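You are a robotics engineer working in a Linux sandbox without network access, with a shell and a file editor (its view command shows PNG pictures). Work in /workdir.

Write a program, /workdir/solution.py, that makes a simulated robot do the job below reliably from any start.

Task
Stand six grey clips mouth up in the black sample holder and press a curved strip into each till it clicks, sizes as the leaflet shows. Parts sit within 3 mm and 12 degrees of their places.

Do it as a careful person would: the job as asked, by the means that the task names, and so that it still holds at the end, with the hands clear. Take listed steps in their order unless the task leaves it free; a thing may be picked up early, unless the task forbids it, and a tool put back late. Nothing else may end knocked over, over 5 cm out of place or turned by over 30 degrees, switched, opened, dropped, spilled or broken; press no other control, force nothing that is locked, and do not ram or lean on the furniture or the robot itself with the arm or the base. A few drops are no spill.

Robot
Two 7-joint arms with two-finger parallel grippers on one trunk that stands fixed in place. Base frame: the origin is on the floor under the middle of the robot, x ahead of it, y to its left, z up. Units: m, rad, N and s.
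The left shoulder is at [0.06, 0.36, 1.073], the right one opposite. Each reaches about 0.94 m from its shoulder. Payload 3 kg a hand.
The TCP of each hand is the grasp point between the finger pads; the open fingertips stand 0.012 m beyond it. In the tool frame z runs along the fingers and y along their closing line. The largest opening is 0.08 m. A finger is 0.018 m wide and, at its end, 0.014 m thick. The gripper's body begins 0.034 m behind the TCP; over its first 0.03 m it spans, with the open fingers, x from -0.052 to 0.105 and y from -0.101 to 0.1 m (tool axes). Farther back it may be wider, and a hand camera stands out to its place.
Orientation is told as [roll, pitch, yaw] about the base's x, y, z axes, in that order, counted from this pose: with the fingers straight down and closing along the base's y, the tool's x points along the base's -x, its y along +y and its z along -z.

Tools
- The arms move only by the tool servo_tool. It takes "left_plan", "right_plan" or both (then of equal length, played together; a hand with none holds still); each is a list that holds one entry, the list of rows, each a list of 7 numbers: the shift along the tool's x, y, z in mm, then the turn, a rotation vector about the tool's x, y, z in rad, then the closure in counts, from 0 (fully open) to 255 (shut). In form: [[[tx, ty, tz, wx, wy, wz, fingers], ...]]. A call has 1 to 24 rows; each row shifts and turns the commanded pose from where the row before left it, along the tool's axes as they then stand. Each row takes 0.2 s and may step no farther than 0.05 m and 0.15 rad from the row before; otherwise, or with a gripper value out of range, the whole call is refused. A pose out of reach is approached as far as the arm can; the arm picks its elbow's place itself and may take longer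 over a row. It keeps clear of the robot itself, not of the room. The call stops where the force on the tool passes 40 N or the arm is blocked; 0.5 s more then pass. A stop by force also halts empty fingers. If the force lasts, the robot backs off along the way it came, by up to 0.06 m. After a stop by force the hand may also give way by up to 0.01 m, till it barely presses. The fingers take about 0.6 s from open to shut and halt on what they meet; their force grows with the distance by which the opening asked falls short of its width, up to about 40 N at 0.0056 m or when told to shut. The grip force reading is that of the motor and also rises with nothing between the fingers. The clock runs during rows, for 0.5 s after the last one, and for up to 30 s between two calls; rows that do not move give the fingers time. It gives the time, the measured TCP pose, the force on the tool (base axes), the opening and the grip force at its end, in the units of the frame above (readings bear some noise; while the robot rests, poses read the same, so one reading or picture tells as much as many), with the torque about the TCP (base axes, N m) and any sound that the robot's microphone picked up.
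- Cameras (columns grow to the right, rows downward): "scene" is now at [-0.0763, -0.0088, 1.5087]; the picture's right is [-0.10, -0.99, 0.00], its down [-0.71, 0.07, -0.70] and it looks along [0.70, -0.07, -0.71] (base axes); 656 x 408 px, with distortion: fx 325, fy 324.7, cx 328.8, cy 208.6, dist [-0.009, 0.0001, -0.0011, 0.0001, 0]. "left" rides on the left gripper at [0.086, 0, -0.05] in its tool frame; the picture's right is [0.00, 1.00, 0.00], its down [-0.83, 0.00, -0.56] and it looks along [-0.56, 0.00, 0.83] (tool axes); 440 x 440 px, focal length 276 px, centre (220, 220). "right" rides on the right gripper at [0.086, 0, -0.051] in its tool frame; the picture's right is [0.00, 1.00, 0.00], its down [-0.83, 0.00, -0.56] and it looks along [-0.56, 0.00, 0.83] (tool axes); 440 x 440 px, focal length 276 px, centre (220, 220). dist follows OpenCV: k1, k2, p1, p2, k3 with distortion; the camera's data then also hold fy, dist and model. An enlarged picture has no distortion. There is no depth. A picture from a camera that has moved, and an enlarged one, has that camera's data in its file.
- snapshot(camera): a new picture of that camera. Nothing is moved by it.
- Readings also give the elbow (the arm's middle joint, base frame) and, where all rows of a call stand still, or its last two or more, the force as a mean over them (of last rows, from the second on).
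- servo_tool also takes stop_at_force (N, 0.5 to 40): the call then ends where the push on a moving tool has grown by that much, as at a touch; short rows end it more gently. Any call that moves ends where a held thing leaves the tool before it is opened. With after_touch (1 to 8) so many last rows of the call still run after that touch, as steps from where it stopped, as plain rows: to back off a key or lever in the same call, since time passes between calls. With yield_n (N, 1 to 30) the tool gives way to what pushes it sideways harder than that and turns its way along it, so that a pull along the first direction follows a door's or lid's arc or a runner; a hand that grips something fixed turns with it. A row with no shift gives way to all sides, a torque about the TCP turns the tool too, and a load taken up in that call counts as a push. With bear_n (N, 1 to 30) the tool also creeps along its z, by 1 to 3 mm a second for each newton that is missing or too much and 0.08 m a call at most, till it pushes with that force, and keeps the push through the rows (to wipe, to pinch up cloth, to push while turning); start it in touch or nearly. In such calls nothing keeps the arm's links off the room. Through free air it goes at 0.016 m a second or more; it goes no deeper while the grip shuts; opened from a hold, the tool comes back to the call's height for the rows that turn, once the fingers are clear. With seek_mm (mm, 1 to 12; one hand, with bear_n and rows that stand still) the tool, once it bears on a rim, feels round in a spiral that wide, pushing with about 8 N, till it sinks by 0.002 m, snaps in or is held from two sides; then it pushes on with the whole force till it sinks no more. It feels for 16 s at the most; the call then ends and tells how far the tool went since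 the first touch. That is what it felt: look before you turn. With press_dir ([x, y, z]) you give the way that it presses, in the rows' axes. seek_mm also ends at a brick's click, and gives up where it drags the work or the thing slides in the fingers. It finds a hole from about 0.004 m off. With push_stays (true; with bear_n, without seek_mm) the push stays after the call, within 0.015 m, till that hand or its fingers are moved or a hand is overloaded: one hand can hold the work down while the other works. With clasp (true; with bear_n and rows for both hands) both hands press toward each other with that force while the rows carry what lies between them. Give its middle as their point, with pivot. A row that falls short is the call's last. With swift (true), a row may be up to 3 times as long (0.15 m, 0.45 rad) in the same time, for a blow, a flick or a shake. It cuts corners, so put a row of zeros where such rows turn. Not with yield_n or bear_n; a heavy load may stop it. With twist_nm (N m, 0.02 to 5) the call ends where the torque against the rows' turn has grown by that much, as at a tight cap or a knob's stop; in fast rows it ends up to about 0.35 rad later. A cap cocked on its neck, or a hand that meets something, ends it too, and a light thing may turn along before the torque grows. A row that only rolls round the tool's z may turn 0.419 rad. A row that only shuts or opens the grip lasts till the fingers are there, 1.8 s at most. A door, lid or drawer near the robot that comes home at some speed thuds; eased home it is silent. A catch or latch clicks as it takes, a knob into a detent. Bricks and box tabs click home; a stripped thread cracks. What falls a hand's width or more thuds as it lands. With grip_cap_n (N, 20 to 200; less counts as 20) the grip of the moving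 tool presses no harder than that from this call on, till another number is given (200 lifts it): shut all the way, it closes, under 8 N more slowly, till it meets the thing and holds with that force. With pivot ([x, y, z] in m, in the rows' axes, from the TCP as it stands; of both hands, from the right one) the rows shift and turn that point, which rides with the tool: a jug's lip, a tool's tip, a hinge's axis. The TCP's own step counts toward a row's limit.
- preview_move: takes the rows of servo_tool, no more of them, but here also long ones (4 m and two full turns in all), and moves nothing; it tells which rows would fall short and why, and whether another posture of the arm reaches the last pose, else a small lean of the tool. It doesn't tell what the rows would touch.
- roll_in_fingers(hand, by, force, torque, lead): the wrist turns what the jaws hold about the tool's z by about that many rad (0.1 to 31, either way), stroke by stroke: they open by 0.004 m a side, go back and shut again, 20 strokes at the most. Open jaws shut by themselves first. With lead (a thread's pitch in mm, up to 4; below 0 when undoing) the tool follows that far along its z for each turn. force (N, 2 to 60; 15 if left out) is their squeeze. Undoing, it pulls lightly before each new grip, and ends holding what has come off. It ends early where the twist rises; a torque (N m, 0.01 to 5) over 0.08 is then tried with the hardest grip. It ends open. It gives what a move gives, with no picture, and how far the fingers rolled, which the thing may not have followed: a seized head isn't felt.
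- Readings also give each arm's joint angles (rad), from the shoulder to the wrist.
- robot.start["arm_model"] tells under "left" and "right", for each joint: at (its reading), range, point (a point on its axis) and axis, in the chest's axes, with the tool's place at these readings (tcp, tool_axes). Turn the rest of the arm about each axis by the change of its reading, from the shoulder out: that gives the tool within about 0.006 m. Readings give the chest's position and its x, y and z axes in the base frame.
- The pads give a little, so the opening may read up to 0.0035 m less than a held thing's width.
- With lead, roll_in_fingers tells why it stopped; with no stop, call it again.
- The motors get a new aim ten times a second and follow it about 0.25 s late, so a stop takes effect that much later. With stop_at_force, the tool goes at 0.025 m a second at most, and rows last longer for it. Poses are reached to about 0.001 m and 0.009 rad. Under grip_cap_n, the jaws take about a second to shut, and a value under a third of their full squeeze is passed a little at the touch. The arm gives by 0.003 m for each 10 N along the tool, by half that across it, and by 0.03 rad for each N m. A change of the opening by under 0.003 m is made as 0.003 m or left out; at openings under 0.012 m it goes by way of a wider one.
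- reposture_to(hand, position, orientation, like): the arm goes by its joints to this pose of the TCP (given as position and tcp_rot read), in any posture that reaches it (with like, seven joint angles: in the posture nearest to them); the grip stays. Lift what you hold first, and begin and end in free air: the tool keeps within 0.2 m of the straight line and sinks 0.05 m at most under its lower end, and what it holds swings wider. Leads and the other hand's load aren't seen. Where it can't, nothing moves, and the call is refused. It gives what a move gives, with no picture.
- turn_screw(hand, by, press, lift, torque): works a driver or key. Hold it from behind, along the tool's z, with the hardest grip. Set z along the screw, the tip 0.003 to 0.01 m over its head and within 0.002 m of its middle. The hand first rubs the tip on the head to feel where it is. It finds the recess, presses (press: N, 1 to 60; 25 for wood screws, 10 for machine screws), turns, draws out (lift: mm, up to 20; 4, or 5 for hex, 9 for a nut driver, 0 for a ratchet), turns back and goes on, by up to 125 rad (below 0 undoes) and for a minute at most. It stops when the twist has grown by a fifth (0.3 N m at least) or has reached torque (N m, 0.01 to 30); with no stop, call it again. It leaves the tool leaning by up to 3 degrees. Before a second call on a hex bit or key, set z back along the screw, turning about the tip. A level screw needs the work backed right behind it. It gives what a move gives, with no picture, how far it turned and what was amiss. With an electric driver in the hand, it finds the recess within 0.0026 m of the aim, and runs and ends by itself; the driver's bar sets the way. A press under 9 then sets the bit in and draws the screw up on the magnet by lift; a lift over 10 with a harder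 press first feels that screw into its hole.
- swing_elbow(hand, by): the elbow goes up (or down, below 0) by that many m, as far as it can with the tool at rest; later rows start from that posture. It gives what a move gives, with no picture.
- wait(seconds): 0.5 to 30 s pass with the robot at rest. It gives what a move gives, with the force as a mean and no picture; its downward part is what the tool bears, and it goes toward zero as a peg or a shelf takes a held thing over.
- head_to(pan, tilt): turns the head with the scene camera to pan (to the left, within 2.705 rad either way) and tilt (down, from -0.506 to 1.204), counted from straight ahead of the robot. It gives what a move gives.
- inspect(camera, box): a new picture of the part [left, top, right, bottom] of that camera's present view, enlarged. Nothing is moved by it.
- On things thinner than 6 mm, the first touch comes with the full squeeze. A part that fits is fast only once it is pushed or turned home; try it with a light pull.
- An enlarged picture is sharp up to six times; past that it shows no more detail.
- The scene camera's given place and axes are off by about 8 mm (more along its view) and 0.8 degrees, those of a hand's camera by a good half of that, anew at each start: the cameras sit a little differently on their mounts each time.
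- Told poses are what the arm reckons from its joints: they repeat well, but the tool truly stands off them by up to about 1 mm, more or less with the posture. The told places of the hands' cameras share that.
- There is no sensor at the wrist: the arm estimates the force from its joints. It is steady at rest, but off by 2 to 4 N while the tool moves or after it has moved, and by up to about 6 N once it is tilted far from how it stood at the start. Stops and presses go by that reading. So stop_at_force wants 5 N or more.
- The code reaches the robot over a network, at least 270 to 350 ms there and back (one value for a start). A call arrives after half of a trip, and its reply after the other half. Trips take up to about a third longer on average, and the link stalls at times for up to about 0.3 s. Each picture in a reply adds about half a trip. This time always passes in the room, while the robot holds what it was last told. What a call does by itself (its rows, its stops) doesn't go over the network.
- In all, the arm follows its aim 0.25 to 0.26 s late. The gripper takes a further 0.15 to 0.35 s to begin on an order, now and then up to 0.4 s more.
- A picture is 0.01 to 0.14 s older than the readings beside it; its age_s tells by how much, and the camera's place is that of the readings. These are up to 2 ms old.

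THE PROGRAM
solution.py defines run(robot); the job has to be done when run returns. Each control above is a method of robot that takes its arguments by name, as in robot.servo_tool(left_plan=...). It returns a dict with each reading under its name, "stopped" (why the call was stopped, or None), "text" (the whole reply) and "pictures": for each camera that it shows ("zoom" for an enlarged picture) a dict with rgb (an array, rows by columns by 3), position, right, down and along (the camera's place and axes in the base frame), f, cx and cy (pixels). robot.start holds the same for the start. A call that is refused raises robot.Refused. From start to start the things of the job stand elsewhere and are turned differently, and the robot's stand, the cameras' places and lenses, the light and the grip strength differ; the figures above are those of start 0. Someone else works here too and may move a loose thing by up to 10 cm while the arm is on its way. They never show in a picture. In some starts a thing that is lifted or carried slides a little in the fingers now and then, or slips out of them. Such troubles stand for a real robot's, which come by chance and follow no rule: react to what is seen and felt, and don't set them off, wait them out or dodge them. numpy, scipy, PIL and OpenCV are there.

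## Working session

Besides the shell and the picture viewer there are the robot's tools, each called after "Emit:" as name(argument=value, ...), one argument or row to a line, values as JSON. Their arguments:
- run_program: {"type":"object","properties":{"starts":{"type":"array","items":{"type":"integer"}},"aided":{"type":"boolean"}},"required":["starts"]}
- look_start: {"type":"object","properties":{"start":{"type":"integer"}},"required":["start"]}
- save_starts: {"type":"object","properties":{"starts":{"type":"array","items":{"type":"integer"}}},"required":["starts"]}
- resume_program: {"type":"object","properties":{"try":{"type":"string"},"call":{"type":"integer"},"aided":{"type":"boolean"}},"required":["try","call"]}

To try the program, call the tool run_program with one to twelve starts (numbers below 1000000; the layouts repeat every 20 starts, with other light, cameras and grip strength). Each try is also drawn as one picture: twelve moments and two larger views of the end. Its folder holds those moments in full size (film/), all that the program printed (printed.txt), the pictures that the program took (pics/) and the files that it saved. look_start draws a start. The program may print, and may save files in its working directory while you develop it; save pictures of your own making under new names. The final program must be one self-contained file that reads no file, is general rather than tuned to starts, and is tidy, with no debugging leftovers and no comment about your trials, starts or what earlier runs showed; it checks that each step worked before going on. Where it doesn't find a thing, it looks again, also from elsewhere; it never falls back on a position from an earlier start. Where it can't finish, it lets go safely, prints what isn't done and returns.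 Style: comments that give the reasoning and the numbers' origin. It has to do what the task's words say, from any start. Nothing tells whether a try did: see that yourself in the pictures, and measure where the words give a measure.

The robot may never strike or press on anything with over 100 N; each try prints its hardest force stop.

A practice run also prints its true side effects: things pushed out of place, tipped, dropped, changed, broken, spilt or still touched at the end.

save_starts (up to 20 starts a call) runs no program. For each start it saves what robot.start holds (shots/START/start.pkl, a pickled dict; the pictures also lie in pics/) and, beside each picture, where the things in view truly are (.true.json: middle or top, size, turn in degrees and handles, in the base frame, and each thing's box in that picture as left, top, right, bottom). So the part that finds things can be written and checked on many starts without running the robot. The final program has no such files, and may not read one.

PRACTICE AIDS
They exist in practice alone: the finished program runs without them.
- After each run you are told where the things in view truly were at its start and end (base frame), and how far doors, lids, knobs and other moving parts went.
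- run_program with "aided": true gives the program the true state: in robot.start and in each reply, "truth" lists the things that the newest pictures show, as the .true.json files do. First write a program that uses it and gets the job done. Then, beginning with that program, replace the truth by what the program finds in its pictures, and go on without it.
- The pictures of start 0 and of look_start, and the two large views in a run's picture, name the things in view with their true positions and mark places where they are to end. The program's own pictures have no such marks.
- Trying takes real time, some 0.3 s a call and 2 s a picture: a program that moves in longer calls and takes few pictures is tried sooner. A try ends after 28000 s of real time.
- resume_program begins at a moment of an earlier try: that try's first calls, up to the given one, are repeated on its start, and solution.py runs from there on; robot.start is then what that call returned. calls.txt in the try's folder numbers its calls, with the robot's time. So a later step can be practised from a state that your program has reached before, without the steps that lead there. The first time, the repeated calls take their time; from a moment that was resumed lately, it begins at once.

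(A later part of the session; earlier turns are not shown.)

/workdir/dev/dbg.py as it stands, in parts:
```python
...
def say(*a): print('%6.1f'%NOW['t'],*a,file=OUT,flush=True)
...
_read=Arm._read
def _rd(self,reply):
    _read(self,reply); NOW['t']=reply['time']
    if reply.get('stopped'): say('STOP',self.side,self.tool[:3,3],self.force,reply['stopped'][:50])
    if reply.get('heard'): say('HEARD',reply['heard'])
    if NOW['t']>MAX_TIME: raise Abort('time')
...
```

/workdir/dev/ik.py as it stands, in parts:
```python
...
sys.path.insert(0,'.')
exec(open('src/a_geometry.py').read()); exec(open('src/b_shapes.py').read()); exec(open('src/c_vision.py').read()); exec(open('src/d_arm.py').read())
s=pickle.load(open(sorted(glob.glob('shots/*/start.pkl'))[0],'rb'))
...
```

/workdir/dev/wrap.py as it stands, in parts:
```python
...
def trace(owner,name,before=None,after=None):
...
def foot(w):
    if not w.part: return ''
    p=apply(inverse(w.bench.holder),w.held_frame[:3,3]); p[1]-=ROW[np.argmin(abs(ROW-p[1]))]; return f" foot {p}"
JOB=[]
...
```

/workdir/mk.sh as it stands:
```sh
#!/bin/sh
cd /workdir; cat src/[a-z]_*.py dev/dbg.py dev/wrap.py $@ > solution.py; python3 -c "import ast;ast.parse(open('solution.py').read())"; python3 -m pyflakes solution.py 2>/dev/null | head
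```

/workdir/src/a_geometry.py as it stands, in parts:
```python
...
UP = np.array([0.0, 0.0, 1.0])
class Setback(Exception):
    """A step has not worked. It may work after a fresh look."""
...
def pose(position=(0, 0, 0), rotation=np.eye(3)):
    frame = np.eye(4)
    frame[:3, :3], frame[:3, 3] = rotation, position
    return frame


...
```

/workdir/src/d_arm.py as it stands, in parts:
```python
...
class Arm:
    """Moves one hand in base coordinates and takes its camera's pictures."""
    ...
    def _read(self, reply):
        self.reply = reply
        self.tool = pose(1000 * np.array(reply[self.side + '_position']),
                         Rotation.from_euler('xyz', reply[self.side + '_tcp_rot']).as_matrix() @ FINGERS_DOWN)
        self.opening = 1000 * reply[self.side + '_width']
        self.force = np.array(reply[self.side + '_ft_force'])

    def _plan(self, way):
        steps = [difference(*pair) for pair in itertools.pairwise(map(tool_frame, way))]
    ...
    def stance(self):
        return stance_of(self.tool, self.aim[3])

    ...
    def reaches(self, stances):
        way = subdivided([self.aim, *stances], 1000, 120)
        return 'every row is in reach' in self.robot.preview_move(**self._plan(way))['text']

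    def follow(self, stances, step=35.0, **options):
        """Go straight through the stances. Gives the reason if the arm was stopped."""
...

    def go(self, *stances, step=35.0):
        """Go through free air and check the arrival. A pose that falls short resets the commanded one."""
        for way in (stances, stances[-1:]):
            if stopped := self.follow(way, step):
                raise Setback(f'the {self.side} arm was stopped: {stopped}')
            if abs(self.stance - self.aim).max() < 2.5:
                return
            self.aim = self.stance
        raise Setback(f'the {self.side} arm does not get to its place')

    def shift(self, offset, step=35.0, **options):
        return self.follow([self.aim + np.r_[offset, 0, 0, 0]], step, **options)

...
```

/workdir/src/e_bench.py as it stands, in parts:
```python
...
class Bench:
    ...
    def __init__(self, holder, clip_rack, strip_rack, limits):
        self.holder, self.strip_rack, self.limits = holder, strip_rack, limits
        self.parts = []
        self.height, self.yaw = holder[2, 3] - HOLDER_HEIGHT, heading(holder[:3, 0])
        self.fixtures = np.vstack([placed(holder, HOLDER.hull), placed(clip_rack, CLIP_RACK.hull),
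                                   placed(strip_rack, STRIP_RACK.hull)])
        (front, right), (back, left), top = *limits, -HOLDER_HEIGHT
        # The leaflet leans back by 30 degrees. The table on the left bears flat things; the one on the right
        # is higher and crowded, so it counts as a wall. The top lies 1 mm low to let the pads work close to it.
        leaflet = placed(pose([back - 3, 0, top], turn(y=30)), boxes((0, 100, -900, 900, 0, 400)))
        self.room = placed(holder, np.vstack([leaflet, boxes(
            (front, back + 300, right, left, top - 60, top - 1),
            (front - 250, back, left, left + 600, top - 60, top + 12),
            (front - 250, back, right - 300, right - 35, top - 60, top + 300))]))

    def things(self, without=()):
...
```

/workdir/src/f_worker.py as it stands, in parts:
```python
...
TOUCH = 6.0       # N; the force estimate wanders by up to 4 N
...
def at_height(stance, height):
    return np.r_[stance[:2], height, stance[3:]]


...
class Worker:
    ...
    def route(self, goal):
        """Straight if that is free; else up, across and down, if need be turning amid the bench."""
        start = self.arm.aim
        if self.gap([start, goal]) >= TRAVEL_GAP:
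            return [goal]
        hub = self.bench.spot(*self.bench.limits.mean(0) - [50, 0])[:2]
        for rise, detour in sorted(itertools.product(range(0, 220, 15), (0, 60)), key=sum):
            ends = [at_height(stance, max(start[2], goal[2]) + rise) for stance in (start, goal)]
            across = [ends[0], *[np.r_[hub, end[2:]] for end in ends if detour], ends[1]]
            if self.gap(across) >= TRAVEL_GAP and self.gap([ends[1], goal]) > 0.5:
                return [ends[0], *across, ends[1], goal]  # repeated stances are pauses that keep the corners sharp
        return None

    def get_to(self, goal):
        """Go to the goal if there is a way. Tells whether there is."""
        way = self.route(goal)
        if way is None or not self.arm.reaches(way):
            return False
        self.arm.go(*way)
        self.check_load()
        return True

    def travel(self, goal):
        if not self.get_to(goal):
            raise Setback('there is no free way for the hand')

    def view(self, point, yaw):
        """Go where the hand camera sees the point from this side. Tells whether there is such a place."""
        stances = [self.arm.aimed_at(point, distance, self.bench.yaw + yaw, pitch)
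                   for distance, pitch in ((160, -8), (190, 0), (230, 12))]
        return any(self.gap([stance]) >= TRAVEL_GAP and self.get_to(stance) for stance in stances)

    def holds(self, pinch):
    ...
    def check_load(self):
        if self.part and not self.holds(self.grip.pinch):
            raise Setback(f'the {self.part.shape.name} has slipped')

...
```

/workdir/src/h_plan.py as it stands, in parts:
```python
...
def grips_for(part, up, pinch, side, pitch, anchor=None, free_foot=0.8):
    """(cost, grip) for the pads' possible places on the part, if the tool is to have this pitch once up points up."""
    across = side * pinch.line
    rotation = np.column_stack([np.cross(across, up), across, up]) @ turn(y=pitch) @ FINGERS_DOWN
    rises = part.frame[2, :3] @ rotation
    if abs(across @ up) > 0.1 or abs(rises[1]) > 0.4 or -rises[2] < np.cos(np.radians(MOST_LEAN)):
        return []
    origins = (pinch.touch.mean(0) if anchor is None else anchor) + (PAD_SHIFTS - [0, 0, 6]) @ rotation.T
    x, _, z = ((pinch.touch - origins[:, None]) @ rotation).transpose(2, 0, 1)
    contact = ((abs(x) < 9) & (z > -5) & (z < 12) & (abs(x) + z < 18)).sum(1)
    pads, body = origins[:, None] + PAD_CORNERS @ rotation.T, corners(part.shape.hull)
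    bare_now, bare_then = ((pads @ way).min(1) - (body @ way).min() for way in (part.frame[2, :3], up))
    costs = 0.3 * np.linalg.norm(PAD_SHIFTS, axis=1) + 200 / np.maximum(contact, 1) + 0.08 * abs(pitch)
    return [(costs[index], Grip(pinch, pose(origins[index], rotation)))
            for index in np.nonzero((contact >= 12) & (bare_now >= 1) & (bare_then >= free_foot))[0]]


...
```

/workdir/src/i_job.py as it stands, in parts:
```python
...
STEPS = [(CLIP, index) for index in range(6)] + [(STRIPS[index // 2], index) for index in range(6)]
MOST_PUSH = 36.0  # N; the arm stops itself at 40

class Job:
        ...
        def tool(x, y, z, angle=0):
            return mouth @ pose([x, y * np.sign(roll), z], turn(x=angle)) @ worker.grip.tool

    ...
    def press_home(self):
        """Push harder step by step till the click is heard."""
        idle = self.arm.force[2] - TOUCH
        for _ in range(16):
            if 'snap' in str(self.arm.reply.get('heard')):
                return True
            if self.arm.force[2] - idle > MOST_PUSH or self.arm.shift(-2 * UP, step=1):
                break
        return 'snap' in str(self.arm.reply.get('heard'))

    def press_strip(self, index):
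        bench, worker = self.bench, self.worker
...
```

View /workdir/runs/025_start6/film.png

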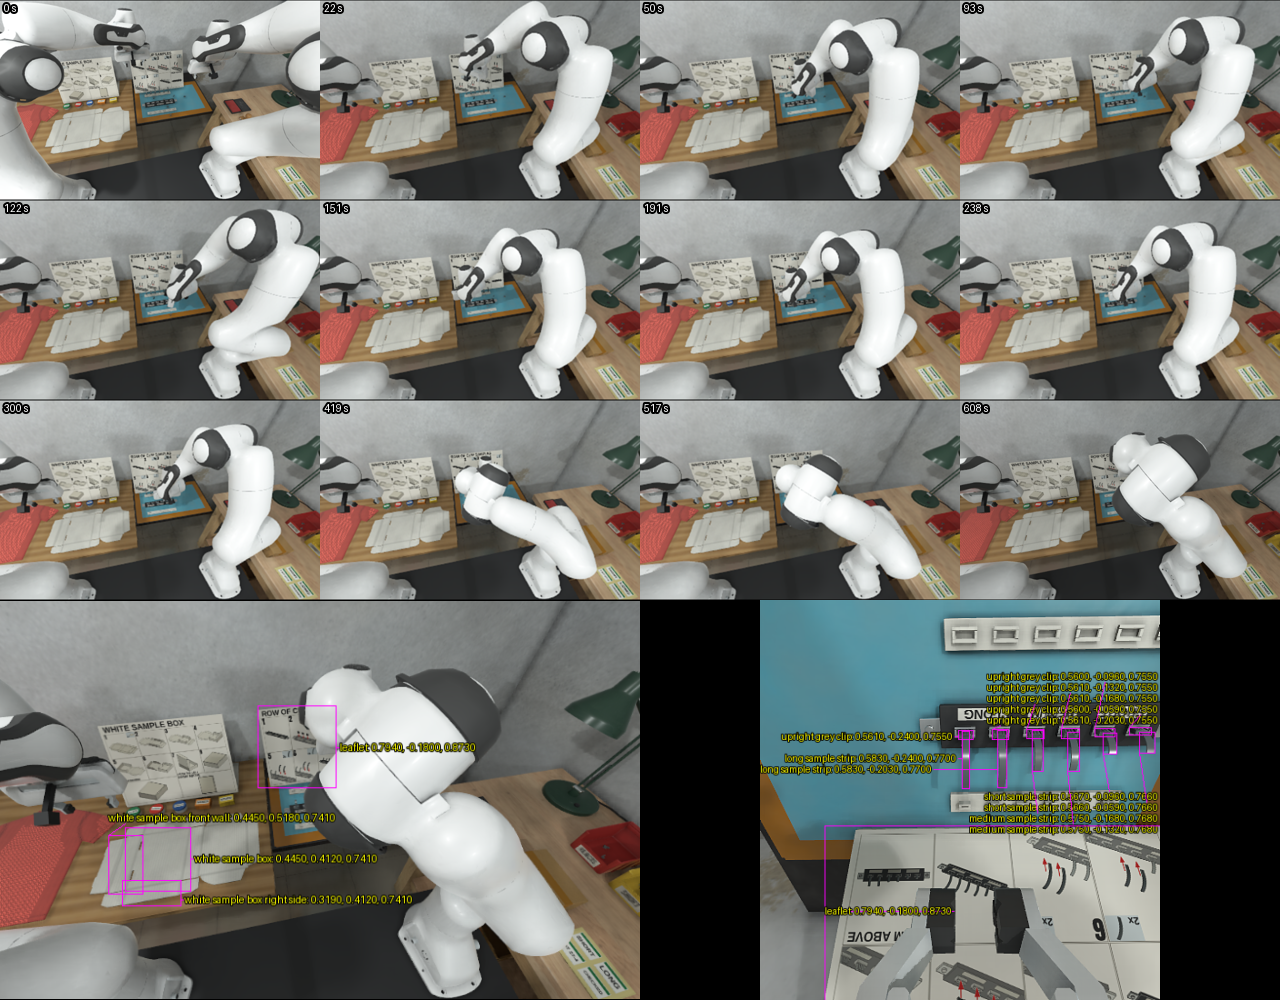

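```bash
cd /workdir && grep -A1 "STOP" runs/025_start4/out.txt | grep -v "^--" | paste - - | grep -v "lower ->\|SEEK\|feel  foot" | cut -c1-330; grep "lower ->" runs/025_start4/out.txt | awk '{print $1,$4}' | tr '\n' ' '; awk '$1>300 && $1<345' runs/025_start4/out.txt | cut -c1-200
```

```text
 242.7 STOP right [ 593.5 -323.2  760.2] [ 0.9 -0.3  0.5] stopped in row 1 (right hand): the force on the to	 244.1 pick -> q=0.91 [ 593.12 -322.58  746.65] w=13.3 dev [-0.27  0.   -0.25  0.   -0.1   0.  ] j [-0.098, 0.529, 0.143, 2.244, -0.197, 0.372, -0.054] (0.1s)
 398.3 enter_clip -> (np.True_, '') (0.0s)	 425.6 STOP right [596.2 -46.8 776.9] [ 0.8 -0.5 -0.6] stopped in row 10 (right hand): the force on the t
 440.6 enter_clip -> (np.True_, '') (0.0s)	 472.3 STOP right [598.7 -82.7 776.1] [ 1.9 -0.4 -1.3] stopped in row 9 (right hand): the force on the to
 616.9 enter_clip -> (np.True_, '') (0.0s)	
110.9 16.0/16.5 121.7 12.7/20.0 138.1 16.1/15.7 151.3 10.8/22.0 159.5 8.3/13.8 171.3 15.3/15.6 179.8 11.9/22.0 187.2 2.6/13.8 204.6 15.9/16.2 214.4 12.5/22.0 221.1 3.0/13.8 241.4 16.0/15.6 249.9 12.5/22.0 257.0 7.8/13.8 272.0 17.1/16.4 284.8 12.4/22.0 292.5 2.4/13.8 314.6 15.2/16.2 327.8 8.8/20.0 343.8 15.8/15.9 357.3 12.3/22.0 364.4 8.2/13.8 377.0 19.7/19.6 385.4 12.1/22.0 417.0 20.0/20.1 425.6 13.2/22.0 464.1 26.2/25.7 472.3 13.5/22.0 505.8 25.6/26.1 515.5 14.2/22.0 549.1 32.0/32.5 557.7 13.0/22.0 593.4 32.2/31.9 602.7 13.3/22.0  301.4 seen_fitted -> True clip 4 q=0.94 [ 0.1   0.38  0.    0.05 -0.09 -0.16] (0.0s)
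 301.4 == STEP clip 5
 301.4 next_move -> clip at [641.62  44.98 741.9 ] up=[0. 1. 0.] yaw=-90: w=14.4 pick [634.4   44.95 753.69 180.19  44.    -0.  ] to [529.83  44.61 753.87   0.19 -46.     0.  ] (0.1s)
 312.7 align -> [-0.01  0.19 -0.23] (0.0s)
 314.6 lower -> 15.2/16.2 F=[-1.3 -1.5  2.4] (0.0s)
 317.2 pick -> q=0.92 [639.35  45.08 741.9 ] w=13.3 dev [ 0.51  0.   -0.94  0.   -0.27  0.  ] j [0.571, 0.841, 0.061, 1.709, -1.751, 0.452, -0.939] (0.1s)
 327.8 STOP right [528.4  44.2 757.2] [ 0.9 -0.7 -0.2] stopped in row 7 (right hand): the force on the to
 327.8 lower -> 8.8/20.0 F=[ 0.9 -0.7 -0.2] foot [-67.65  54.65  -5.  ] (0.0s)
 331.8 == STEP clip 5
 331.8 next_move -> clip at [541.62  44.65 746.65] up=[0. 0. 1.] yaw=90: w=14.4 pick [541.62  44.65 759.95 180.19   0.     0.  ] to GOAL (0.0s)
 342.2 align -> [0.05 0.27 0.15] (0.0s)
 343.8 lower -> 15.8/15.9 F=[ 0.6 -1.3 -1.2] (0.0s)
```

```bash
cd /workdir && python3 - <<'EOF'
def sub(p,*pairs):
    s=open(p).read()
    for a,b in zip(pairs[::2],pairs[1::2]):
        assert s.count(a)==1,(p,a,s.count(a)); s=s.replace(a,b)
    open(p,'w').write(s)
sub('src/d_arm.py','''    def go(self, *stances, step=35.0):
        """Go through free air and check the arrival. A pose that falls short resets the commanded one."""
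        for way in (stances, stances[-1:]):
            if stopped := self.follow(way, step):
                raise Setback(f'the {self.side} arm was stopped: {stopped}')
            if abs(self.stance - self.aim).max() < 2.5:
                return
            self.aim = self.stance
        raise Setback(f'the {self.side} arm does not get to its place')
''','''    def arrives(self, *stances, step=35.0):
        """Go through free air. Tells whether the tool got there; falling short resets the commanded pose."""
        for way in (stances, stances[-1:]):
            if stopped := self.follow(way, step):
                raise Setback(f'the {self.side} arm was stopped: {stopped}')
            if abs(self.stance - self.aim).max() < 2.5:
                return True
            self.aim = self.stance
        return False

    def go(self, *stances, step=35.0):
        if not self.arrives(*stances, step=step):
            raise Setback(f'the {self.side} arm does not get to its place')

    def swing_elbow_aside(self):
        self._read(self.robot.swing_elbow(hand=self.side, by=-0.15))
        self.aim = self.stance
''')
sub('src/f_worker.py','''        """Straight if that is free; else up, across and down, if need be turning amid the bench."""''',
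'''        """The legs of a way: straight if that is free; else up, across and down, if need be turning amid the bench."""''',
'''            return [goal]
''','''            return [[goal]]
''',
'''                return [ends[0], *across, ends[1], goal]  # repeated stances are pauses that keep the corners sharp
''','''                return [[ends[0], *across], [goal]]  # the repeated stance is a pause that keeps the corner sharp
''',
'''        """Go to the goal if there is a way. Tells whether there is."""
        way = self.route(goal)
        if way is None or not self.arm.reaches(way):
            return False
        self.arm.go(*way)
        self.check_load()
        return True
''','''        """Go to the goal if there is a way. Tells whether there is.

        Leaning the hand in the arm's own plane can run the wrist into its stop, which the preview doesn't foresee.
        With the hand upright the elbow can be swung aside, and then the wrist rolls round the stop.
        """
        arm = self.arm
        for _ in range(3):
            legs = self.route(goal)
            if legs is None or not arm.reaches(sum(legs, [])):
                return False
            if all(arm.arrives(*leg) for leg in legs):
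                self.check_load()
                return True
            over = at_height(arm.aim, max(arm.aim[2], self.bench.height + 110))
            arm.arrives(over, over, np.r_[over[:4], 0, 0])
            arm.swing_elbow_aside()
        return False
''')
sub('src/e_bench.py','''            (front, back + 300, right, left, top - 60, top - 1),
            (front - 250, back, left, left + 600, top - 60, top + 12),
''','''            (front, back + 300, right, left, top - 60, top - 1),
            (front - 250, back, left + 5, left + 40, top - 60, top - 1),
            (front - 250, back, left + 40, left + 600, top - 60, top + 12),
''')
sub('src/h_plan.py','''    contact = ((abs(x) < 9) & (z > -5) & (z < 12) & (abs(x) + z < 18)).sum(1)
''','''    on_pad = (abs(x) < 9) & (z > -5) & (z < 12) & (abs(x) + z < 18)
    contact = on_pad.sum(1) * (on_pad & (z < 10)).any(1)  # the pads' last 2 mm alone are too little
''')
sub('src/i_job.py','''        """Push harder step by step till the click is heard."""
        idle = self.arm.force[2] - TOUCH
        for _ in range(16):
            if 'snap' in str(self.arm.reply.get('heard')):
                return True
            if self.arm.force[2] - idle > MOST_PUSH or self.arm.shift(-2 * UP, step=1):
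                break
        return 'snap' in str(self.arm.reply.get('heard'))
''','''        """Push harder step by step till the click is heard.

        The arm gives sideways under the push, by up to 4 mm. Each step takes that back, to keep the push straight.
        """
        arm, start = self.arm, self.arm.tool[:2, 3]
        for _ in range(16):
            if arm.heard_snap or arm.force[2] > MOST_PUSH or arm.shift([*(start - arm.tool[:2, 3]), -2], step=1.2):
                break
        return arm.heard_snap
''','MOST_PUSH = 36.0','MOST_PUSH = 38.0')
sub('src/d_arm.py','''        self.force = np.array(reply[self.side + '_ft_force'])
''','''        self.force = np.array(reply[self.side + '_ft_force'])
        self.heard_snap = 'snap' in str(reply.get('heard'))
''')
sub('dev/dbg.py',"reply['stopped'][:50]","reply['stopped'][30:95]")
EOF
cat >> dev/wrap.py <<'EOF'
_sh=Arm.shift
def sh(self,*a,**k):
    import sys
    r=_sh(self,*a,**k)
    if sys._getframe(1).f_code.co_name=='press_home': say('  press',foot(JOB[-1].worker),'F',self.force,'pitch %.1f'%self.stance[4],'STOPPED' if r else '')
    return r
Arm.shift=sh
trace(Arm,'swing_elbow_aside',after=lambda r,a:a.reply['right_joint angles'])
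EOF
./mk.sh
```

```text
(no output)
```

Emit:
run_program(
  starts=[9,14,15,18,19],
)

```text
start 9: the program ran to its end; ended at 610 s after 434 calls; force stops 0; side effects: none; picture: runs/029_start9/film.png
truly, at the start (base frame, m): upright grey clip middle [0.724, -0.023, 0.747], turned -109.0 degrees; upright grey clip middle [0.685, -0.149, 0.747], turned 108.0 degrees; upright grey clip middle [0.68, 0.033, 0.747], turned 53.0 degrees; upright grey clip middle [0.549, -0.231, 0.742], turned 99.0 degrees; upright grey clip middle [0.612, -0.191, 0.747], turned -165.0 degrees; upright grey clip middle [0.729, -0.209, 0.747], turned -161.0 degrees; short sample strip middle [0.762, -0.204, 0.762], turned -90.0 degrees; short sample strip middle [0.762, -0.096, 0.762], turned -90.0 degrees; medium sample strip middle [0.767, -0.24, 0.765], turned -90.0 degrees; medium sample strip middle [0.767, -0.132, 0.765], turned -90.0 degrees; long sample strip middle [0.775, -0.06, 0.768], turned -90.0 degrees; long sample strip middle [0.775, -0.168, 0.768], turned -90.0 degrees; white sample box lid flap middle [0.545, 0.11, 0.741], turned to 0.0 degrees (shut 90.0, open 0.0); white sample box lid middle [0.545, 0.206, 0.741], turned to 0.0 degrees (shut 90.0, open 0.0); white sample box right lid wing middle [0.429, 0.203, 0.741], turned to 0.0 degrees (shut 90.0, open 0.0); ink pad middle [0.46, -0.648, 0.828], turned -180.0 degrees
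truly, at the end (base frame, m): upright grey clip middle [0.66, -0.059, 0.755], turned -90.0 degrees; upright grey clip middle [0.542, -0.081, 0.747], turned 1.0 degrees; upright grey clip middle [0.66, -0.167, 0.755], turned -90.0 degrees; upright grey clip middle [0.66, -0.132, 0.755], turned -90.0 degrees; short sample strip middle [0.762, -0.204, 0.762], turned -90.0 degrees; short sample strip middle [0.762, -0.096, 0.762], turned -90.0 degrees; medium sample strip middle [0.767, -0.24, 0.765], turned -90.0 degrees; medium sample strip middle [0.767, -0.132, 0.765], turned -90.0 degrees; long sample strip middle [0.775, -0.06, 0.768], turned -90.0 degrees; long sample strip middle [0.775, -0.168, 0.768], turned -90.0 degrees; white sample box lid flap middle [0.545, 0.11, 0.741], turned to 0.0 degrees (shut 90.0, open 0.0); white sample box lid middle [0.545, 0.206, 0.741], turned to 0.0 degrees (shut 90.0, open 0.0); white sample box right lid wing middle [0.429, 0.203, 0.741], turned to 0.0 degrees (shut 90.0, open 0.0); white sample box left lid wing middle [0.66, 0.203, 0.741], turned to 0.0 degrees (shut 90.0, open 0.0); white sample box right side middle [0.419, 0.412, 0.741], turned to 0.0 degrees (shut 90.0, open 0.0); white sample box right front ear middle [0.419, 0.519, 0.741], turned to -0.0 degrees (shut 90.0, open 0.0)
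truly, parts that move: white sample box lid flap turns from 90 (shut) to 0 (open) degrees: 0 at the start, 0 to 0 on the way, 0 at the end; white sample box lid turns from 90 (shut) to 0 (open) degrees: 0 at the start, 0 to 0 on the way, 0 at the end; white sample box right lid wing turns from 90 (shut) to 0 (open) degrees: 0 at the start, 0 to 0 on the way, 0 at the end; white sample box right side turns from 90 (shut) to 0 (open) degrees: 0 at the start, 0 to 0 on the way, 0 at the end; white sample box right front ear turns from 90 (shut) to 0 (open) degrees: -0 at the start, -0 to -0 on the way, -0 at the end; white sample box right back ear turns from 90 (shut) to 0 (open) degrees: 0 at the start, 0 to 0 on the way, 0 at the end; white sample box left lid wing turns from 90 (shut) to 0 (open) degrees: 0 at the start, 0 to 0 on the way, 0 at the end

start 14: the program ran to its end; ended at 677 s after 503 calls; force stops 0; side effects: none; picture: runs/029_start14/film.png
truly, at the start (base frame, m): upright grey clip middle [0.6, -0.105, 0.742], turned 87.0 degrees; upright grey clip middle [0.576, 0.055, 0.747], turned -13.0 degrees; upright grey clip middle [0.552, -0.308, 0.747], turned 49.0 degrees; upright grey clip middle [0.533, -0.091, 0.747], turned 17.0 degrees; upright grey clip middle [0.71, 0.084, 0.747], turned -95.0 degrees; upright grey clip middle [0.601, -0.239, 0.747], turned 132.0 degrees; short sample strip middle [0.762, -0.154, 0.762], turned -90.0 degrees; short sample strip middle [0.762, -0.046, 0.762], turned -90.0 degrees; medium sample strip middle [0.767, -0.19, 0.765], turned -90.0 degrees; medium sample strip middle [0.767, -0.082, 0.765], turned -90.0 degrees; long sample strip middle [0.775, -0.01, 0.768], turned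 -90.0 degrees; long sample strip middle [0.775, -0.118, 0.768], turned -90.0 degrees; white sample box lid flap middle [0.545, 0.16, 0.741], turned to 0.0 degrees (shut 90.0, open 0.0); white sample box left lid wing middle [0.66, 0.253, 0.741], turned to 0.0 degrees (shut 90.0, open 0.0); white sample box lid middle [0.545, 0.256, 0.741], turned to 0.0 degrees (shut 90.0, open 0.0); yellow packet middle [0.75, 0.252, 0.75], turned -85.0 degrees
truly, at the end (base frame, m): upright grey clip middle [0.661, -0.189, 0.755], turned -90.0 degrees; upright grey clip middle [0.66, -0.01, 0.755], turned -90.0 degrees; upright grey clip middle [0.661, -0.154, 0.755], turned -90.0 degrees; upright grey clip middle [0.66, -0.046, 0.755], turned -90.0 degrees; upright grey clip middle [0.661, -0.117, 0.755], turned -90.0 degrees; upright grey clip middle [0.661, -0.081, 0.755], turned -90.0 degrees; short sample strip middle [0.666, -0.046, 0.766], turned -90.0 degrees; short sample strip middle [0.666, -0.01, 0.766], turned -90.0 degrees; medium sample strip middle [0.675, -0.117, 0.768], turned -90.0 degrees; medium sample strip middle [0.675, -0.081, 0.768], turned -90.0 degrees; long sample strip middle [0.683, -0.189, 0.77], turned -90.0 degrees; long sample strip middle [0.683, -0.154, 0.77], turned -90.0 degrees; leaflet middle [0.894, -0.13, 0.873], turned -90.0 degrees; white sample box right side middle [0.419, 0.462, 0.741], turned to 0.0 degrees (shut 90.0, open 0.0); white sample box right back ear middle [0.419, 0.357, 0.741], turned to 0.0 degrees (shut 90.0, open 0.0); white sample box middle [0.545, 0.462, 0.741], turned -180.0 degrees
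truly, parts that move: white sample box lid flap turns from 90 (shut) to 0 (open) degrees: 0 at the start, 0 to 0 on the way, 0 at the end; white sample box left lid wing turns from 90 (shut) to 0 (open) degrees: 0 at the start, 0 to 0 on the way, 0 at the end; white sample box lid turns from 90 (shut) to 0 (open) degrees: 0 at the start, 0 to 0 on the way, 0 at the end; white sample box right side turns from 90 (shut) to 0 (open) degrees: 0 at the start, 0 to 0 on the way, 0 at the end; white sample box right back ear turns from 90 (shut) to 0 (open) degrees: 0 at the start, 0 to 0 on the way, 0 at the end; white sample box right front ear turns from 90 (shut) to 0 (open) degrees: -0 at the start, -0 to -0 on the way, -0 at the end; white sample box right lid wing turns from 90 (shut) to 0 (open) degrees: 0 at the start, 0 to 0 on the way, 0 at the end

start 15: the program ran to its end; ended at 676 s after 506 calls; force stops 0; side effects: none; picture: runs/029_start15/film.png
truly, at the start (base frame, m): upright grey clip middle [0.679, -0.023, 0.744], turned -163.0 degrees; upright grey clip middle [0.651, -0.186, 0.755], turned -44.0 degrees; upright grey clip middle [0.577, 0.003, 0.747], turned -40.0 degrees; upright grey clip middle [0.626, -0.412, 0.747], turned -180.0 degrees; upright grey clip middle [0.614, -0.275, 0.747], turned -41.0 degrees; upright grey clip middle [0.725, -0.008, 0.747], turned -157.0 degrees; short sample strip middle [0.762, -0.204, 0.762], turned -90.0 degrees; short sample strip middle [0.762, -0.096, 0.762], turned -90.0 degrees; medium sample strip middle [0.767, -0.24, 0.765], turned -90.0 degrees; medium sample strip middle [0.767, -0.132, 0.765], turned -90.0 degrees; long sample strip middle [0.775, -0.06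, 0.768], turned -90.0 degrees; long sample strip middle [0.775, -0.168, 0.768], turned -90.0 degrees; white sample box left lid wing middle [0.66, 0.203, 0.741], turned to 0.0 degrees (shut 90.0, open 0.0); yellow packet middle [0.75, 0.202, 0.75], turned -85.0 degrees; white sample box lid flap middle [0.545, 0.11, 0.741], turned to 0.0 degrees (shut 90.0, open 0.0); white sample box lid middle [0.545, 0.206, 0.741], turned to 0.0 degrees (shut 90.0, open 0.0)
truly, at the end (base frame, m): upright grey clip middle [0.661, -0.24, 0.755], turned -90.0 degrees; upright grey clip middle [0.66, -0.06, 0.755], turned -90.0 degrees; upright grey clip middle [0.66, -0.168, 0.755], turned -90.0 degrees; upright grey clip middle [0.661, -0.203, 0.755], turned -90.0 degrees; upright grey clip middle [0.661, -0.131, 0.755], turned -90.0 degrees; upright grey clip middle [0.66, -0.096, 0.755], turned -90.0 degrees; short sample strip middle [0.666, -0.096, 0.766], turned -90.0 degrees; short sample strip middle [0.666, -0.06, 0.766], turned -90.0 degrees; medium sample strip middle [0.672, -0.168, 0.77], turned -90.0 degrees; medium sample strip middle [0.675, -0.131, 0.768], turned -91.0 degrees; long sample strip middle [0.683, -0.24, 0.77], turned -90.0 degrees; long sample strip middle [0.683, -0.203, 0.77], turned -90.0 degrees; leaflet middle [0.894, -0.18, 0.873], turned -90.0 degrees; white sample box right side middle [0.419, 0.412, 0.741], turned to 0.0 degrees (shut 90.0, open 0.0); white sample box right front ear middle [0.419, 0.519, 0.741], turned to -0.0 degrees (shut 90.0, open 0.0); white sample box right back ear middle [0.419, 0.307, 0.741], turned to 0.0 degrees (shut 90.0, open 0.0)
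truly, parts that move: white sample box left lid wing turns from 90 (shut) to 0 (open) degrees: 0 at the start, 0 to 0 on the way, 0 at the end; white sample box lid flap turns from 90 (shut) to 0 (open) degrees: 0 at the start, 0 to 0 on the way, 0 at the end; white sample box lid turns from 90 (shut) to 0 (open) degrees: 0 at the start, 0 to 0 on the way, 0 at the end; white sample box right side turns from 90 (shut) to 0 (open) degrees: 0 at the start, 0 to 0 on the way, 0 at the end; white sample box right front ear turns from 90 (shut) to 0 (open) degrees: -0 at the start, -0 to -0 on the way, -0 at the end; white sample box right back ear turns from 90 (shut) to 0 (open) degrees: 0 at the start, 0 to 0 on the way, 0 at the end; white sample box right lid wing turns from 90 (shut) to 0 (open) degrees: 0 at the start, 0 to 0 on the way, 0 at the end

start 18: the program ran to its end; ended at 727 s after 521 calls; force stops 0; side effects: none; picture: runs/029_start18/film.png
truly, at the start (base frame, m): upright grey clip middle [0.575, -0.014, 0.755], turned -55.0 degrees; upright grey clip middle [0.59, -0.133, 0.742], turned 104.0 degrees; upright grey clip middle [0.617, -0.253, 0.747], turned 114.0 degrees; upright grey clip middle [0.498, -0.199, 0.747], turned -68.0 degrees; upright grey clip middle [0.463, -0.274, 0.747], turned 5.0 degrees; upright grey clip middle [0.542, -0.004, 0.755], turned 29.0 degrees; short sample strip middle [0.662, -0.154, 0.762], turned -90.0 degrees; short sample strip middle [0.662, -0.046, 0.762], turned -90.0 degrees; medium sample strip middle [0.667, -0.19, 0.765], turned -90.0 degrees; medium sample strip middle [0.667, -0.082, 0.765], turned -90.0 degrees; long sample strip middle [0.675, -0.01, 0.768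], turned -90.0 degrees; long sample strip middle [0.675, -0.118, 0.768], turned -90.0 degrees; white sample box lid flap middle [0.445, 0.159, 0.741], turned to 0.0 degrees (shut 90.0, open 0.0); white sample box left lid wing middle [0.56, 0.252, 0.741], turned to 0.0 degrees (shut 90.0, open 0.0); ink pad middle [0.36, -0.598, 0.828], turned 180.0 degrees; white sample box lid middle [0.445, 0.255, 0.741], turned to 0.0 degrees (shut 90.0, open 0.0)
truly, at the end (base frame, m): upright grey clip middle [0.56, -0.01, 0.755], turned -90.0 degrees; upright grey clip middle [0.561, -0.19, 0.755], turned -90.0 degrees; upright grey clip middle [0.561, -0.118, 0.755], turned -90.0 degrees; upright grey clip middle [0.561, -0.082, 0.755], turned -90.0 degrees; upright grey clip middle [0.561, -0.154, 0.755], turned -90.0 degrees; upright grey clip middle [0.56, -0.046, 0.755], turned -90.0 degrees; short sample strip middle [0.566, -0.046, 0.766], turned -90.0 degrees; short sample strip middle [0.566, -0.01, 0.766], turned -90.0 degrees; medium sample strip middle [0.575, -0.118, 0.768], turned -89.0 degrees; medium sample strip middle [0.575, -0.082, 0.768], turned -90.0 degrees; long sample strip middle [0.583, -0.19, 0.77], turned -90.0 degrees; long sample strip middle [0.583, -0.154, 0.77], turned -90.0 degrees; leaflet middle [0.794, -0.13, 0.873], turned -90.0 degrees; white sample box middle [0.445, 0.462, 0.741], turned -180.0 degrees; white sample box back wall middle [0.445, 0.356, 0.741], turned to -0.0 degrees (shut 90.0, open 0.0); white sample box right side middle [0.319, 0.462, 0.741], turned to 0.0 degrees (shut 90.0, open 0.0)
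truly, parts that move: white sample box lid flap turns from 90 (shut) to 0 (open) degrees: 0 at the start, 0 to 0 on the way, 0 at the end; white sample box left lid wing turns from 90 (shut) to 0 (open) degrees: 0 at the start, 0 to 0 on the way, 0 at the end; white sample box lid turns from 90 (shut) to 0 (open) degrees: 0 at the start, 0 to 0 on the way, 0 at the end; white sample box back wall turns from 90 (shut) to 0 (open) degrees: -0 at the start, -0 to -0 on the way, -0 at the end; white sample box right side turns from 90 (shut) to 0 (open) degrees: 0 at the start, 0 to 0 on the way, 0 at the end; white sample box right back ear turns from 90 (shut) to 0 (open) degrees: 0 at the start, 0 to 0 on the way, 0 at the end

start 19: the program ran to its end; ended at 676 s after 516 calls; force stops 0; side effects: none; picture: runs/029_start19/film.png
truly, at the start (base frame, m): upright grey clip middle [0.612, -0.224, 0.75], turned -42.0 degrees; upright grey clip middle [0.622, -0.323, 0.747], turned -67.0 degrees; upright grey clip middle [0.651, -0.01, 0.747], turned -139.0 degrees; upright grey clip middle [0.577, 0.068, 0.747], turned 28.0 degrees; upright grey clip middle [0.57, -0.21, 0.742], turned 94.0 degrees; upright grey clip middle [0.525, -0.251, 0.747], turned -60.0 degrees; short sample strip middle [0.712, -0.154, 0.762], turned -90.0 degrees; short sample strip middle [0.712, -0.046, 0.762], turned -90.0 degrees; medium sample strip middle [0.717, -0.19, 0.765], turned -90.0 degrees; medium sample strip middle [0.717, -0.082, 0.765], turned -90.0 degrees; long sample strip middle [0.725, -0.01, 0.768], turned -90.0 degrees; long sample strip middle [0.725, -0.118, 0.768], turned -90.0 degrees; yellow packet middle [0.7, 0.252, 0.75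], turned -85.0 degrees; white sample box left lid wing middle [0.61, 0.253, 0.741], turned to 0.0 degrees (shut 90.0, open 0.0); white sample box lid flap middle [0.495, 0.16, 0.741], turned to 0.0 degrees (shut 90.0, open 0.0); orange packet middle [0.7, 0.34, 0.75], turned -94.0 degrees
truly, at the end (base frame, m): upright grey clip middle [0.611, -0.19, 0.755], turned -90.0 degrees; upright grey clip middle [0.611, -0.118, 0.755], turned -90.0 degrees; upright grey clip middle [0.61, -0.01, 0.755], turned -90.0 degrees; upright grey clip middle [0.611, -0.046, 0.755], turned -90.0 degrees; upright grey clip middle [0.611, -0.154, 0.755], turned -90.0 degrees; upright grey clip middle [0.611, -0.082, 0.755], turned -90.0 degrees; short sample strip middle [0.619, -0.046, 0.765], turned -90.0 degrees; short sample strip middle [0.616, -0.01, 0.766], turned -90.0 degrees; medium sample strip middle [0.625, -0.117, 0.768], turned -90.0 degrees; medium sample strip middle [0.625, -0.082, 0.768], turned -91.0 degrees; long sample strip middle [0.633, -0.19, 0.77], turned -90.0 degrees; long sample strip middle [0.633, -0.154, 0.77], turned -90.0 degrees; leaflet middle [0.844, -0.13, 0.873], turned -90.0 degrees; white sample box right side middle [0.369, 0.462, 0.741], turned to 0.0 degrees (shut 90.0, open 0.0); white sample box right back ear middle [0.369, 0.357, 0.741], turned to 0.0 degrees (shut 90.0, open 0.0); white sample box middle [0.495, 0.462, 0.741], turned -180.0 degrees
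truly, parts that move: white sample box left lid wing turns from 90 (shut) to 0 (open) degrees: 0 at the start, 0 to 0 on the way, 0 at the end; white sample box lid flap turns from 90 (shut) to 0 (open) degrees: 0 at the start, 0 to 0 on the way, 0 at the end; white sample box right side turns from 90 (shut) to 0 (open) degrees: 0 at the start, 0 to 0 on the way, 0 at the end; white sample box right back ear turns from 90 (shut) to 0 (open) degrees: 0 at the start, 0 to 0 on the way, 0 at the end; white sample box back wall turns from 90 (shut) to 0 (open) degrees: -0 at the start, -0 to -0 on the way, -0 at the end; white sample box lid turns from 90 (shut) to 0 (open) degrees: 0 at the start, 0 to 0 on the way, 0 at the end
```

```bash
cd /workdir && cat > dev/sum.sh <<'EOF'
#!/bin/sh
for d in runs/$1_*; do echo "--- $d $(grep -c 'enter_clip.*True' $d/out.txt)/$(grep -c 'enter_clip' $d/out.txt) entries; snap F: $(grep press_home $d/out.txt | sed 's/.*-> //; s/F=\[.* \([-0-9.]*\) *\] foot z/\1/; s/True //; s/(.*//' | tr '\n' '|')"
grep  "SETBACK\|ABORT\|HEARD [^s]\|swing_el\|Traceback\|Error\|NONE\|passed 40" $d/out.txt | cut -c1-170; cat $d/printed.txt; done
EOF
chmod +x dev/sum.sh; dev/sum.sh 029; grep "next_move\|SETB\|examine\|pick ->\|swing\|OFF" runs/029_start9/out.txt | cut -c1-210
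```

```text
--- runs/029_start14 6/6 entries; snap F: 27.3 1.0 |14.4 1.6 |14.1 1.6 | 1.5 |10.8 1.6 |16.2 1.7 |
 343.2 swing_elbow_aside -> [-0.777, 1.115, 1.344, 2.159, -1.286, 1.147, 0.927] (0.0s)
--- runs/029_start15 6/8 entries; snap F: 19.6 1.4 |24.9 1.2 |3.2 1.7 |15.4 1.8 |-0.3 1.4 |16.2 1.6 |
--- runs/029_start18 6/6 entries; snap F: 18.8 1.4 | 1.3 |1.1 1.6 | 1.7 |-0.9 2.5 |8.6 1.6 |
 366.2 SETBACK the right arm was stopped: stopped in row 24 (right hand): the held thing left the tool; the commanded pose is now the measured one q 0.92
--- runs/029_start19 6/6 entries; snap F: 23.9 0.5 |22.3 0.6 |9.9 1.6 |-0.8 2.3 |-1.7 1.6 |2.2 2.0 |
 269.6 SETBACK the clip is no longer where it was q 0.04
--- runs/029_start9 0/0 entries; snap F: 
 318.8 swing_elbow_aside -> [-1.127, 1.08, 1.382, 2.314, -1.3, 1.117, 0.593] (0.0s)
 439.7 SETBACK the clip is no longer where it was q 0.87
 530.9 SETBACK the clip is no longer where it was q 0.92
 557.6 SETBACK the clip is no longer where it was q 0.92
 583.1 SETBACK the clip is no longer where it was q 0.9
 609.8 SETBACK the clip is no longer where it was q 0.9
 609.8 ABORT setbacks
  41.5 examine -> [ 550.   -231.89  745.46] => clip at [ 550.05 -231.86  742.66] up=[-0. -1.  0.] yaw=99 q=0.90/368 rival 336 n=2 (3.0s)
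  51.9 examine -> [ 687.15 -148.07  745.46] => clip at [ 686.03 -149.3   747.41] up=[ 0. -0. -1.] yaw=-72 q=0.74/167 rival 49 n=2 (33.6s)
  89.3 examine -> [ 732.21 -208.47  745.46] => clip at [ 729.72 -209.12  747.41] up=[-0.  0.  1.] yaw=-161 q=0.94/381 rival 232 n=2 (3.4s)
 100.1 examine -> [ 614.02 -189.94  745.46] => clip at [ 613.4  -190.83  747.41] up=[-0.  0.  1.] yaw=-165 q=0.92/365 rival 221 n=2 (3.2s)
 110.7 examine -> [727.05 -18.04 745.46] => clip at [724.66 -23.33 747.41] up=[-0.  0.  1.] yaw=-109 q=0.90/327 rival 276 n=2 (3.4s)
 121.5 examine -> [677.23  28.89 745.46] => clip at [681.23  32.58 747.41] up=[ 0. -0.  1.] yaw=53 q=0.93/364 rival 232 n=2 (3.1s)
 121.5 next_move -> clip at [724.66 -23.33 747.41] up=[-0.  0.  1.] yaw=-109: w=14.4 pick [724.66 -23.33 760.71 -18.74  -0.     0.  ] to GOAL (0.0s)
 137.9 pick -> q=0.9 [723.7  -22.16 747.41] w=13.3 dev [ 0.08  0.   -0.69  0.   -0.11  0.  ] j [0.429, 1.014, 0.059, 1.276, -0.073, 0.846, 0.833] (0.1s)
 157.0 next_move -> clip at [ 613.4  -190.83  747.41] up=[-0.  0.  1.] yaw=-165: w=14.4 pick [ 613.4  -190.83  761.46  -75.48   -0.      0.  ] to GOAL (0.1s)
 169.2 pick -> q=0.93 [ 612.41 -188.38  747.41] w=13.3 dev [-0.15  0.   -0.03  0.   -0.24  0.  ] j [0.468, 0.604, -0.154, 2.08, 0.169, 0.469, 1.51] (0.1s)
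 190.6 next_move -> clip at [ 729.72 -209.12  747.41] up=[-0.  0.  1.] yaw=-161: w=4.4 pick [ 724.06 -211.12  754.16   19.45   -0.     -0.  ] to [ 715.13 -235.18  754.16   60.3     0.      0.  ] (0.5s)
 202.2 pick -> q=0.91 [ 729.04 -209.34  747.41] w=3.4 dev [-0.03  0.   -0.34  0.   -0.09  0.  ] j [0.087, 0.841, 0.148, 1.639, -0.176, 0.672, -0.019] (0.1s)
 212.4 next_move -> clip at [ 718.1  -229.96  747.41] up=[0. 0. 1.] yaw=-120: w=14.4 pick [ 718.1  -229.96  760.71  -29.7     0.      0.  ] to GOAL (0.0s)
 226.9 pick -> q=0.88 [ 717.71 -229.11  747.41] w=13.3 dev [-0.06  0.   -0.19  0.   -0.09  0.  ] j [0.216, 0.796, -0.021, 1.7, 0.019, 0.639, 0.703] (0.1s)
 248.2 next_move -> clip at [681.23  32.58 747.41] up=[ 0. -0.  1.] yaw=53: w=14.4 pick [681.23  32.58 760.71 142.8    0.    -0.  ] to GOAL (0.0s)
 261.9 pick -> q=0.93 [682.92  33.91 747.41] w=13.7 dev [ 0.58  0.    0.31  0.   -0.06  0.  ] j [0.197, 1.082, 0.513, 1.288, -0.565, 0.913, -1.667] (0.1s)
 284.7 next_move -> clip at [ 550.05 -231.86  742.66] up=[-0. -1.  0.] yaw=99: w=14.4 pick [ 542.91 -232.96  754.46  188.72   44.      0.  ] to [ 531.31 -230.94  754.63    0.3   -46.      0.  ] (0.1s)
 304.8 pick -> q=0.91 [ 551.05 -229.64  742.66] w=13.7 dev [ 0.98  0.   -0.52  0.   -0.07  0.  ] j [-0.18, 0.522, 0.384, 2.353, -2.852, 0.496, -0.382] (0.1s)
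 318.8 swing_elbow_aside -> [-1.127, 1.08, 1.382, 2.314, -1.3, 1.117, 0.593] (0.0s)
 328.4 next_move -> clip at [ 543.11 -230.87  747.41] up=[0. 0. 1.] yaw=-90: w=14.4 pick [ 543.11 -230.87  760.71    0.3     0.      0.  ] to GOAL (0.0s)
 339.0 pick -> q=0.92 [ 541.58 -231.97  747.41] w=13.3 dev [-0.11  0.    0.01  0.   -0.05  0.  ] j [-1.049, 1.25, 1.229, 2.248, -1.525, 1.108, 1.103] (0.1s)
 357.2 next_move -> clip at [ 686.03 -149.3   747.41] up=[ 0. -0. -1.] yaw=-72: w=14.4 pick [ 686.03 -149.3   761.66   17.91   -0.     -0.  ] to [542.33 -80.88 761.66 -89.7    0.    -0.  ] (1.8s)
 370.2 pick -> q=0.67 [ 684.77 -150.15  747.41] w=13.3 dev [-0.71  0.    0.26  0.   -0.11  0.  ] j [-0.609, 1.381, 1.213, 1.649, -1.4, 1.204, 0.663] (0.1s)
 384.2 next_move -> clip at [542.33 -80.88 747.41] up=[ 0.  0. -1.] yaw=-180: w=4.4 pick [548.9  -80.84 755.66   0.3   44.    -0.  ] to [534.08 -80.92 754.24   0.3  -46.     0.  ] (0.1s)
 397.6 pick -> q=0.81 [542.43 -81.54 747.41] w=3.8 dev [-0.26  0.    0.26  0.    0.19  0.  ] j [0.295, 0.93, 0.154, 1.466, 0.175, 1.466, 0.346] (0.1s)
 409.7 next_move -> clip at [542.33 -80.88 747.66] up=[-1.  0.  0.] yaw=0: w=4.4 pick [549.1  -80.84 754.68   0.3   44.     0.  ] to [535.31 -80.91 754.19   0.3  -46.    -0.  ] (0.1s)
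 421.7 pick -> q=0.74 [542.18 -81.02 747.66] w=3.8 dev [-0.38  0.   -1.25  0.    0.06  0.  ] j [0.279, 0.948, 0.187, 1.44, 0.129, 1.485, 0.351] (0.1s)
 433.9 next_move -> clip at [542.33 -80.88 747.41] up=[0. 0. 1.] yaw=0: w=14.4 pick [542.33 -80.88 759.96  90.3    0.     0.  ] to GOAL (0.1s)
 439.7 SETBACK the clip is no longer where it was q 0.87
 467.1 examine -> [544.89 -79.48 745.46] => clip at [544.08 -81.46 747.41] up=[ 0. -0. -1.] yaw=-180 q=0.92/453 rival 344 n=3 (8.0s)
 467.1 next_move -> clip at [544.08 -81.46 747.41] up=[ 0. -0. -1.] yaw=-180: w=4.4 pick [550.65 -81.45 755.66   0.14  44.    -0.  ] to [534.08 -80.92 754.24   0.3  -46.     0.  ] (0.1s)
 485.2 pick -> q=0.86 [543.69 -81.51 747.41] w=3.8 dev [-0.02  0.   -0.05  0.    0.15  0.  ] j [-0.147, 1.119, 0.744, 1.454, -0.314, 1.492, 0.649] (0.1s)
 499.1 next_move -> clip at [542.33 -80.88 747.66] up=[-1.  0.  0.] yaw=0: w=4.4 pick [549.1  -80.84 754.68   0.3   44.     0.  ] to [535.31 -80.91 754.19   0.3  -46.    -0.  ] (0.2s)
 513.2 pick -> q=0.85 [544.33 -81.12 747.66] w=3.8 dev [ 0.63  0.   -0.51  0.    0.15  0.  ] j [0.976, 1.145, -0.784, 1.396, 0.869, 1.738, -0.031] (0.1s)
 525.1 next_move -> clip at [542.33 -80.88 747.41] up=[0. 0. 1.] yaw=0: w=14.4 pick [542.33 -80.88 759.96  90.3    0.     0.  ] to GOAL (0.1s)
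 530.9 SETBACK the clip is no longer where it was q 0.92
 549.5 examine -> [543.29 -79.16 745.46] => clip at [543.1  -80.32 747.41] up=[0. 0. 1.] yaw=1 q=0.93/318 rival 259 n=2 (3.6s)
 549.5 next_move -> clip at [543.1  -80.32 747.41] up=[0. 0. 1.] yaw=1: w=14.4 pick [543.01 -76.32 759.96  91.33  -0.    -0.  ] to GOAL (0.2s)
 557.6 SETBACK the clip is no longer where it was q 0.92
 576.1 examine -> [543.54 -79.39 745.46] => clip at [543.02 -80.27 747.41] up=[0. 0. 1.] yaw=1 q=0.93/321 rival 259 n=2 (2.6s)
 576.1 next_move -> clip at [543.02 -80.27 747.41] up=[0. 0. 1.] yaw=1: w=14.4 pick [542.92 -76.27 759.96  91.44  -0.    -0.  ] to GOAL (0.1s)
 583.1 SETBACK the clip is no longer where it was q 0.9
 601.5 examine -> [543.34 -78.99 745.46] => clip at [543.02 -80.13 747.41] up=[0. 0. 1.] yaw=1 q=0.92/304 rival 249 n=2 (4.1s)
 601.5 next_move -> clip at [543.02 -80.13 747.41] up=[0. 0. 1.] yaw=1: w=14.4 pick [542.92 -76.13 759.96  91.43  -0.    -0.  ] to GOAL (0.2s)
 609.8 SETBACK the clip is no longer where it was q 0.9
```

```bash
cd /workdir && python3 dev/show.py 'runs/029_start9' 4 t42:53 && python3 - <<'EOF'
from PIL import Image
print(Image.open('/workdir/pics/m.png').size)
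EOF
```

```text
2
(1760, 440)
```

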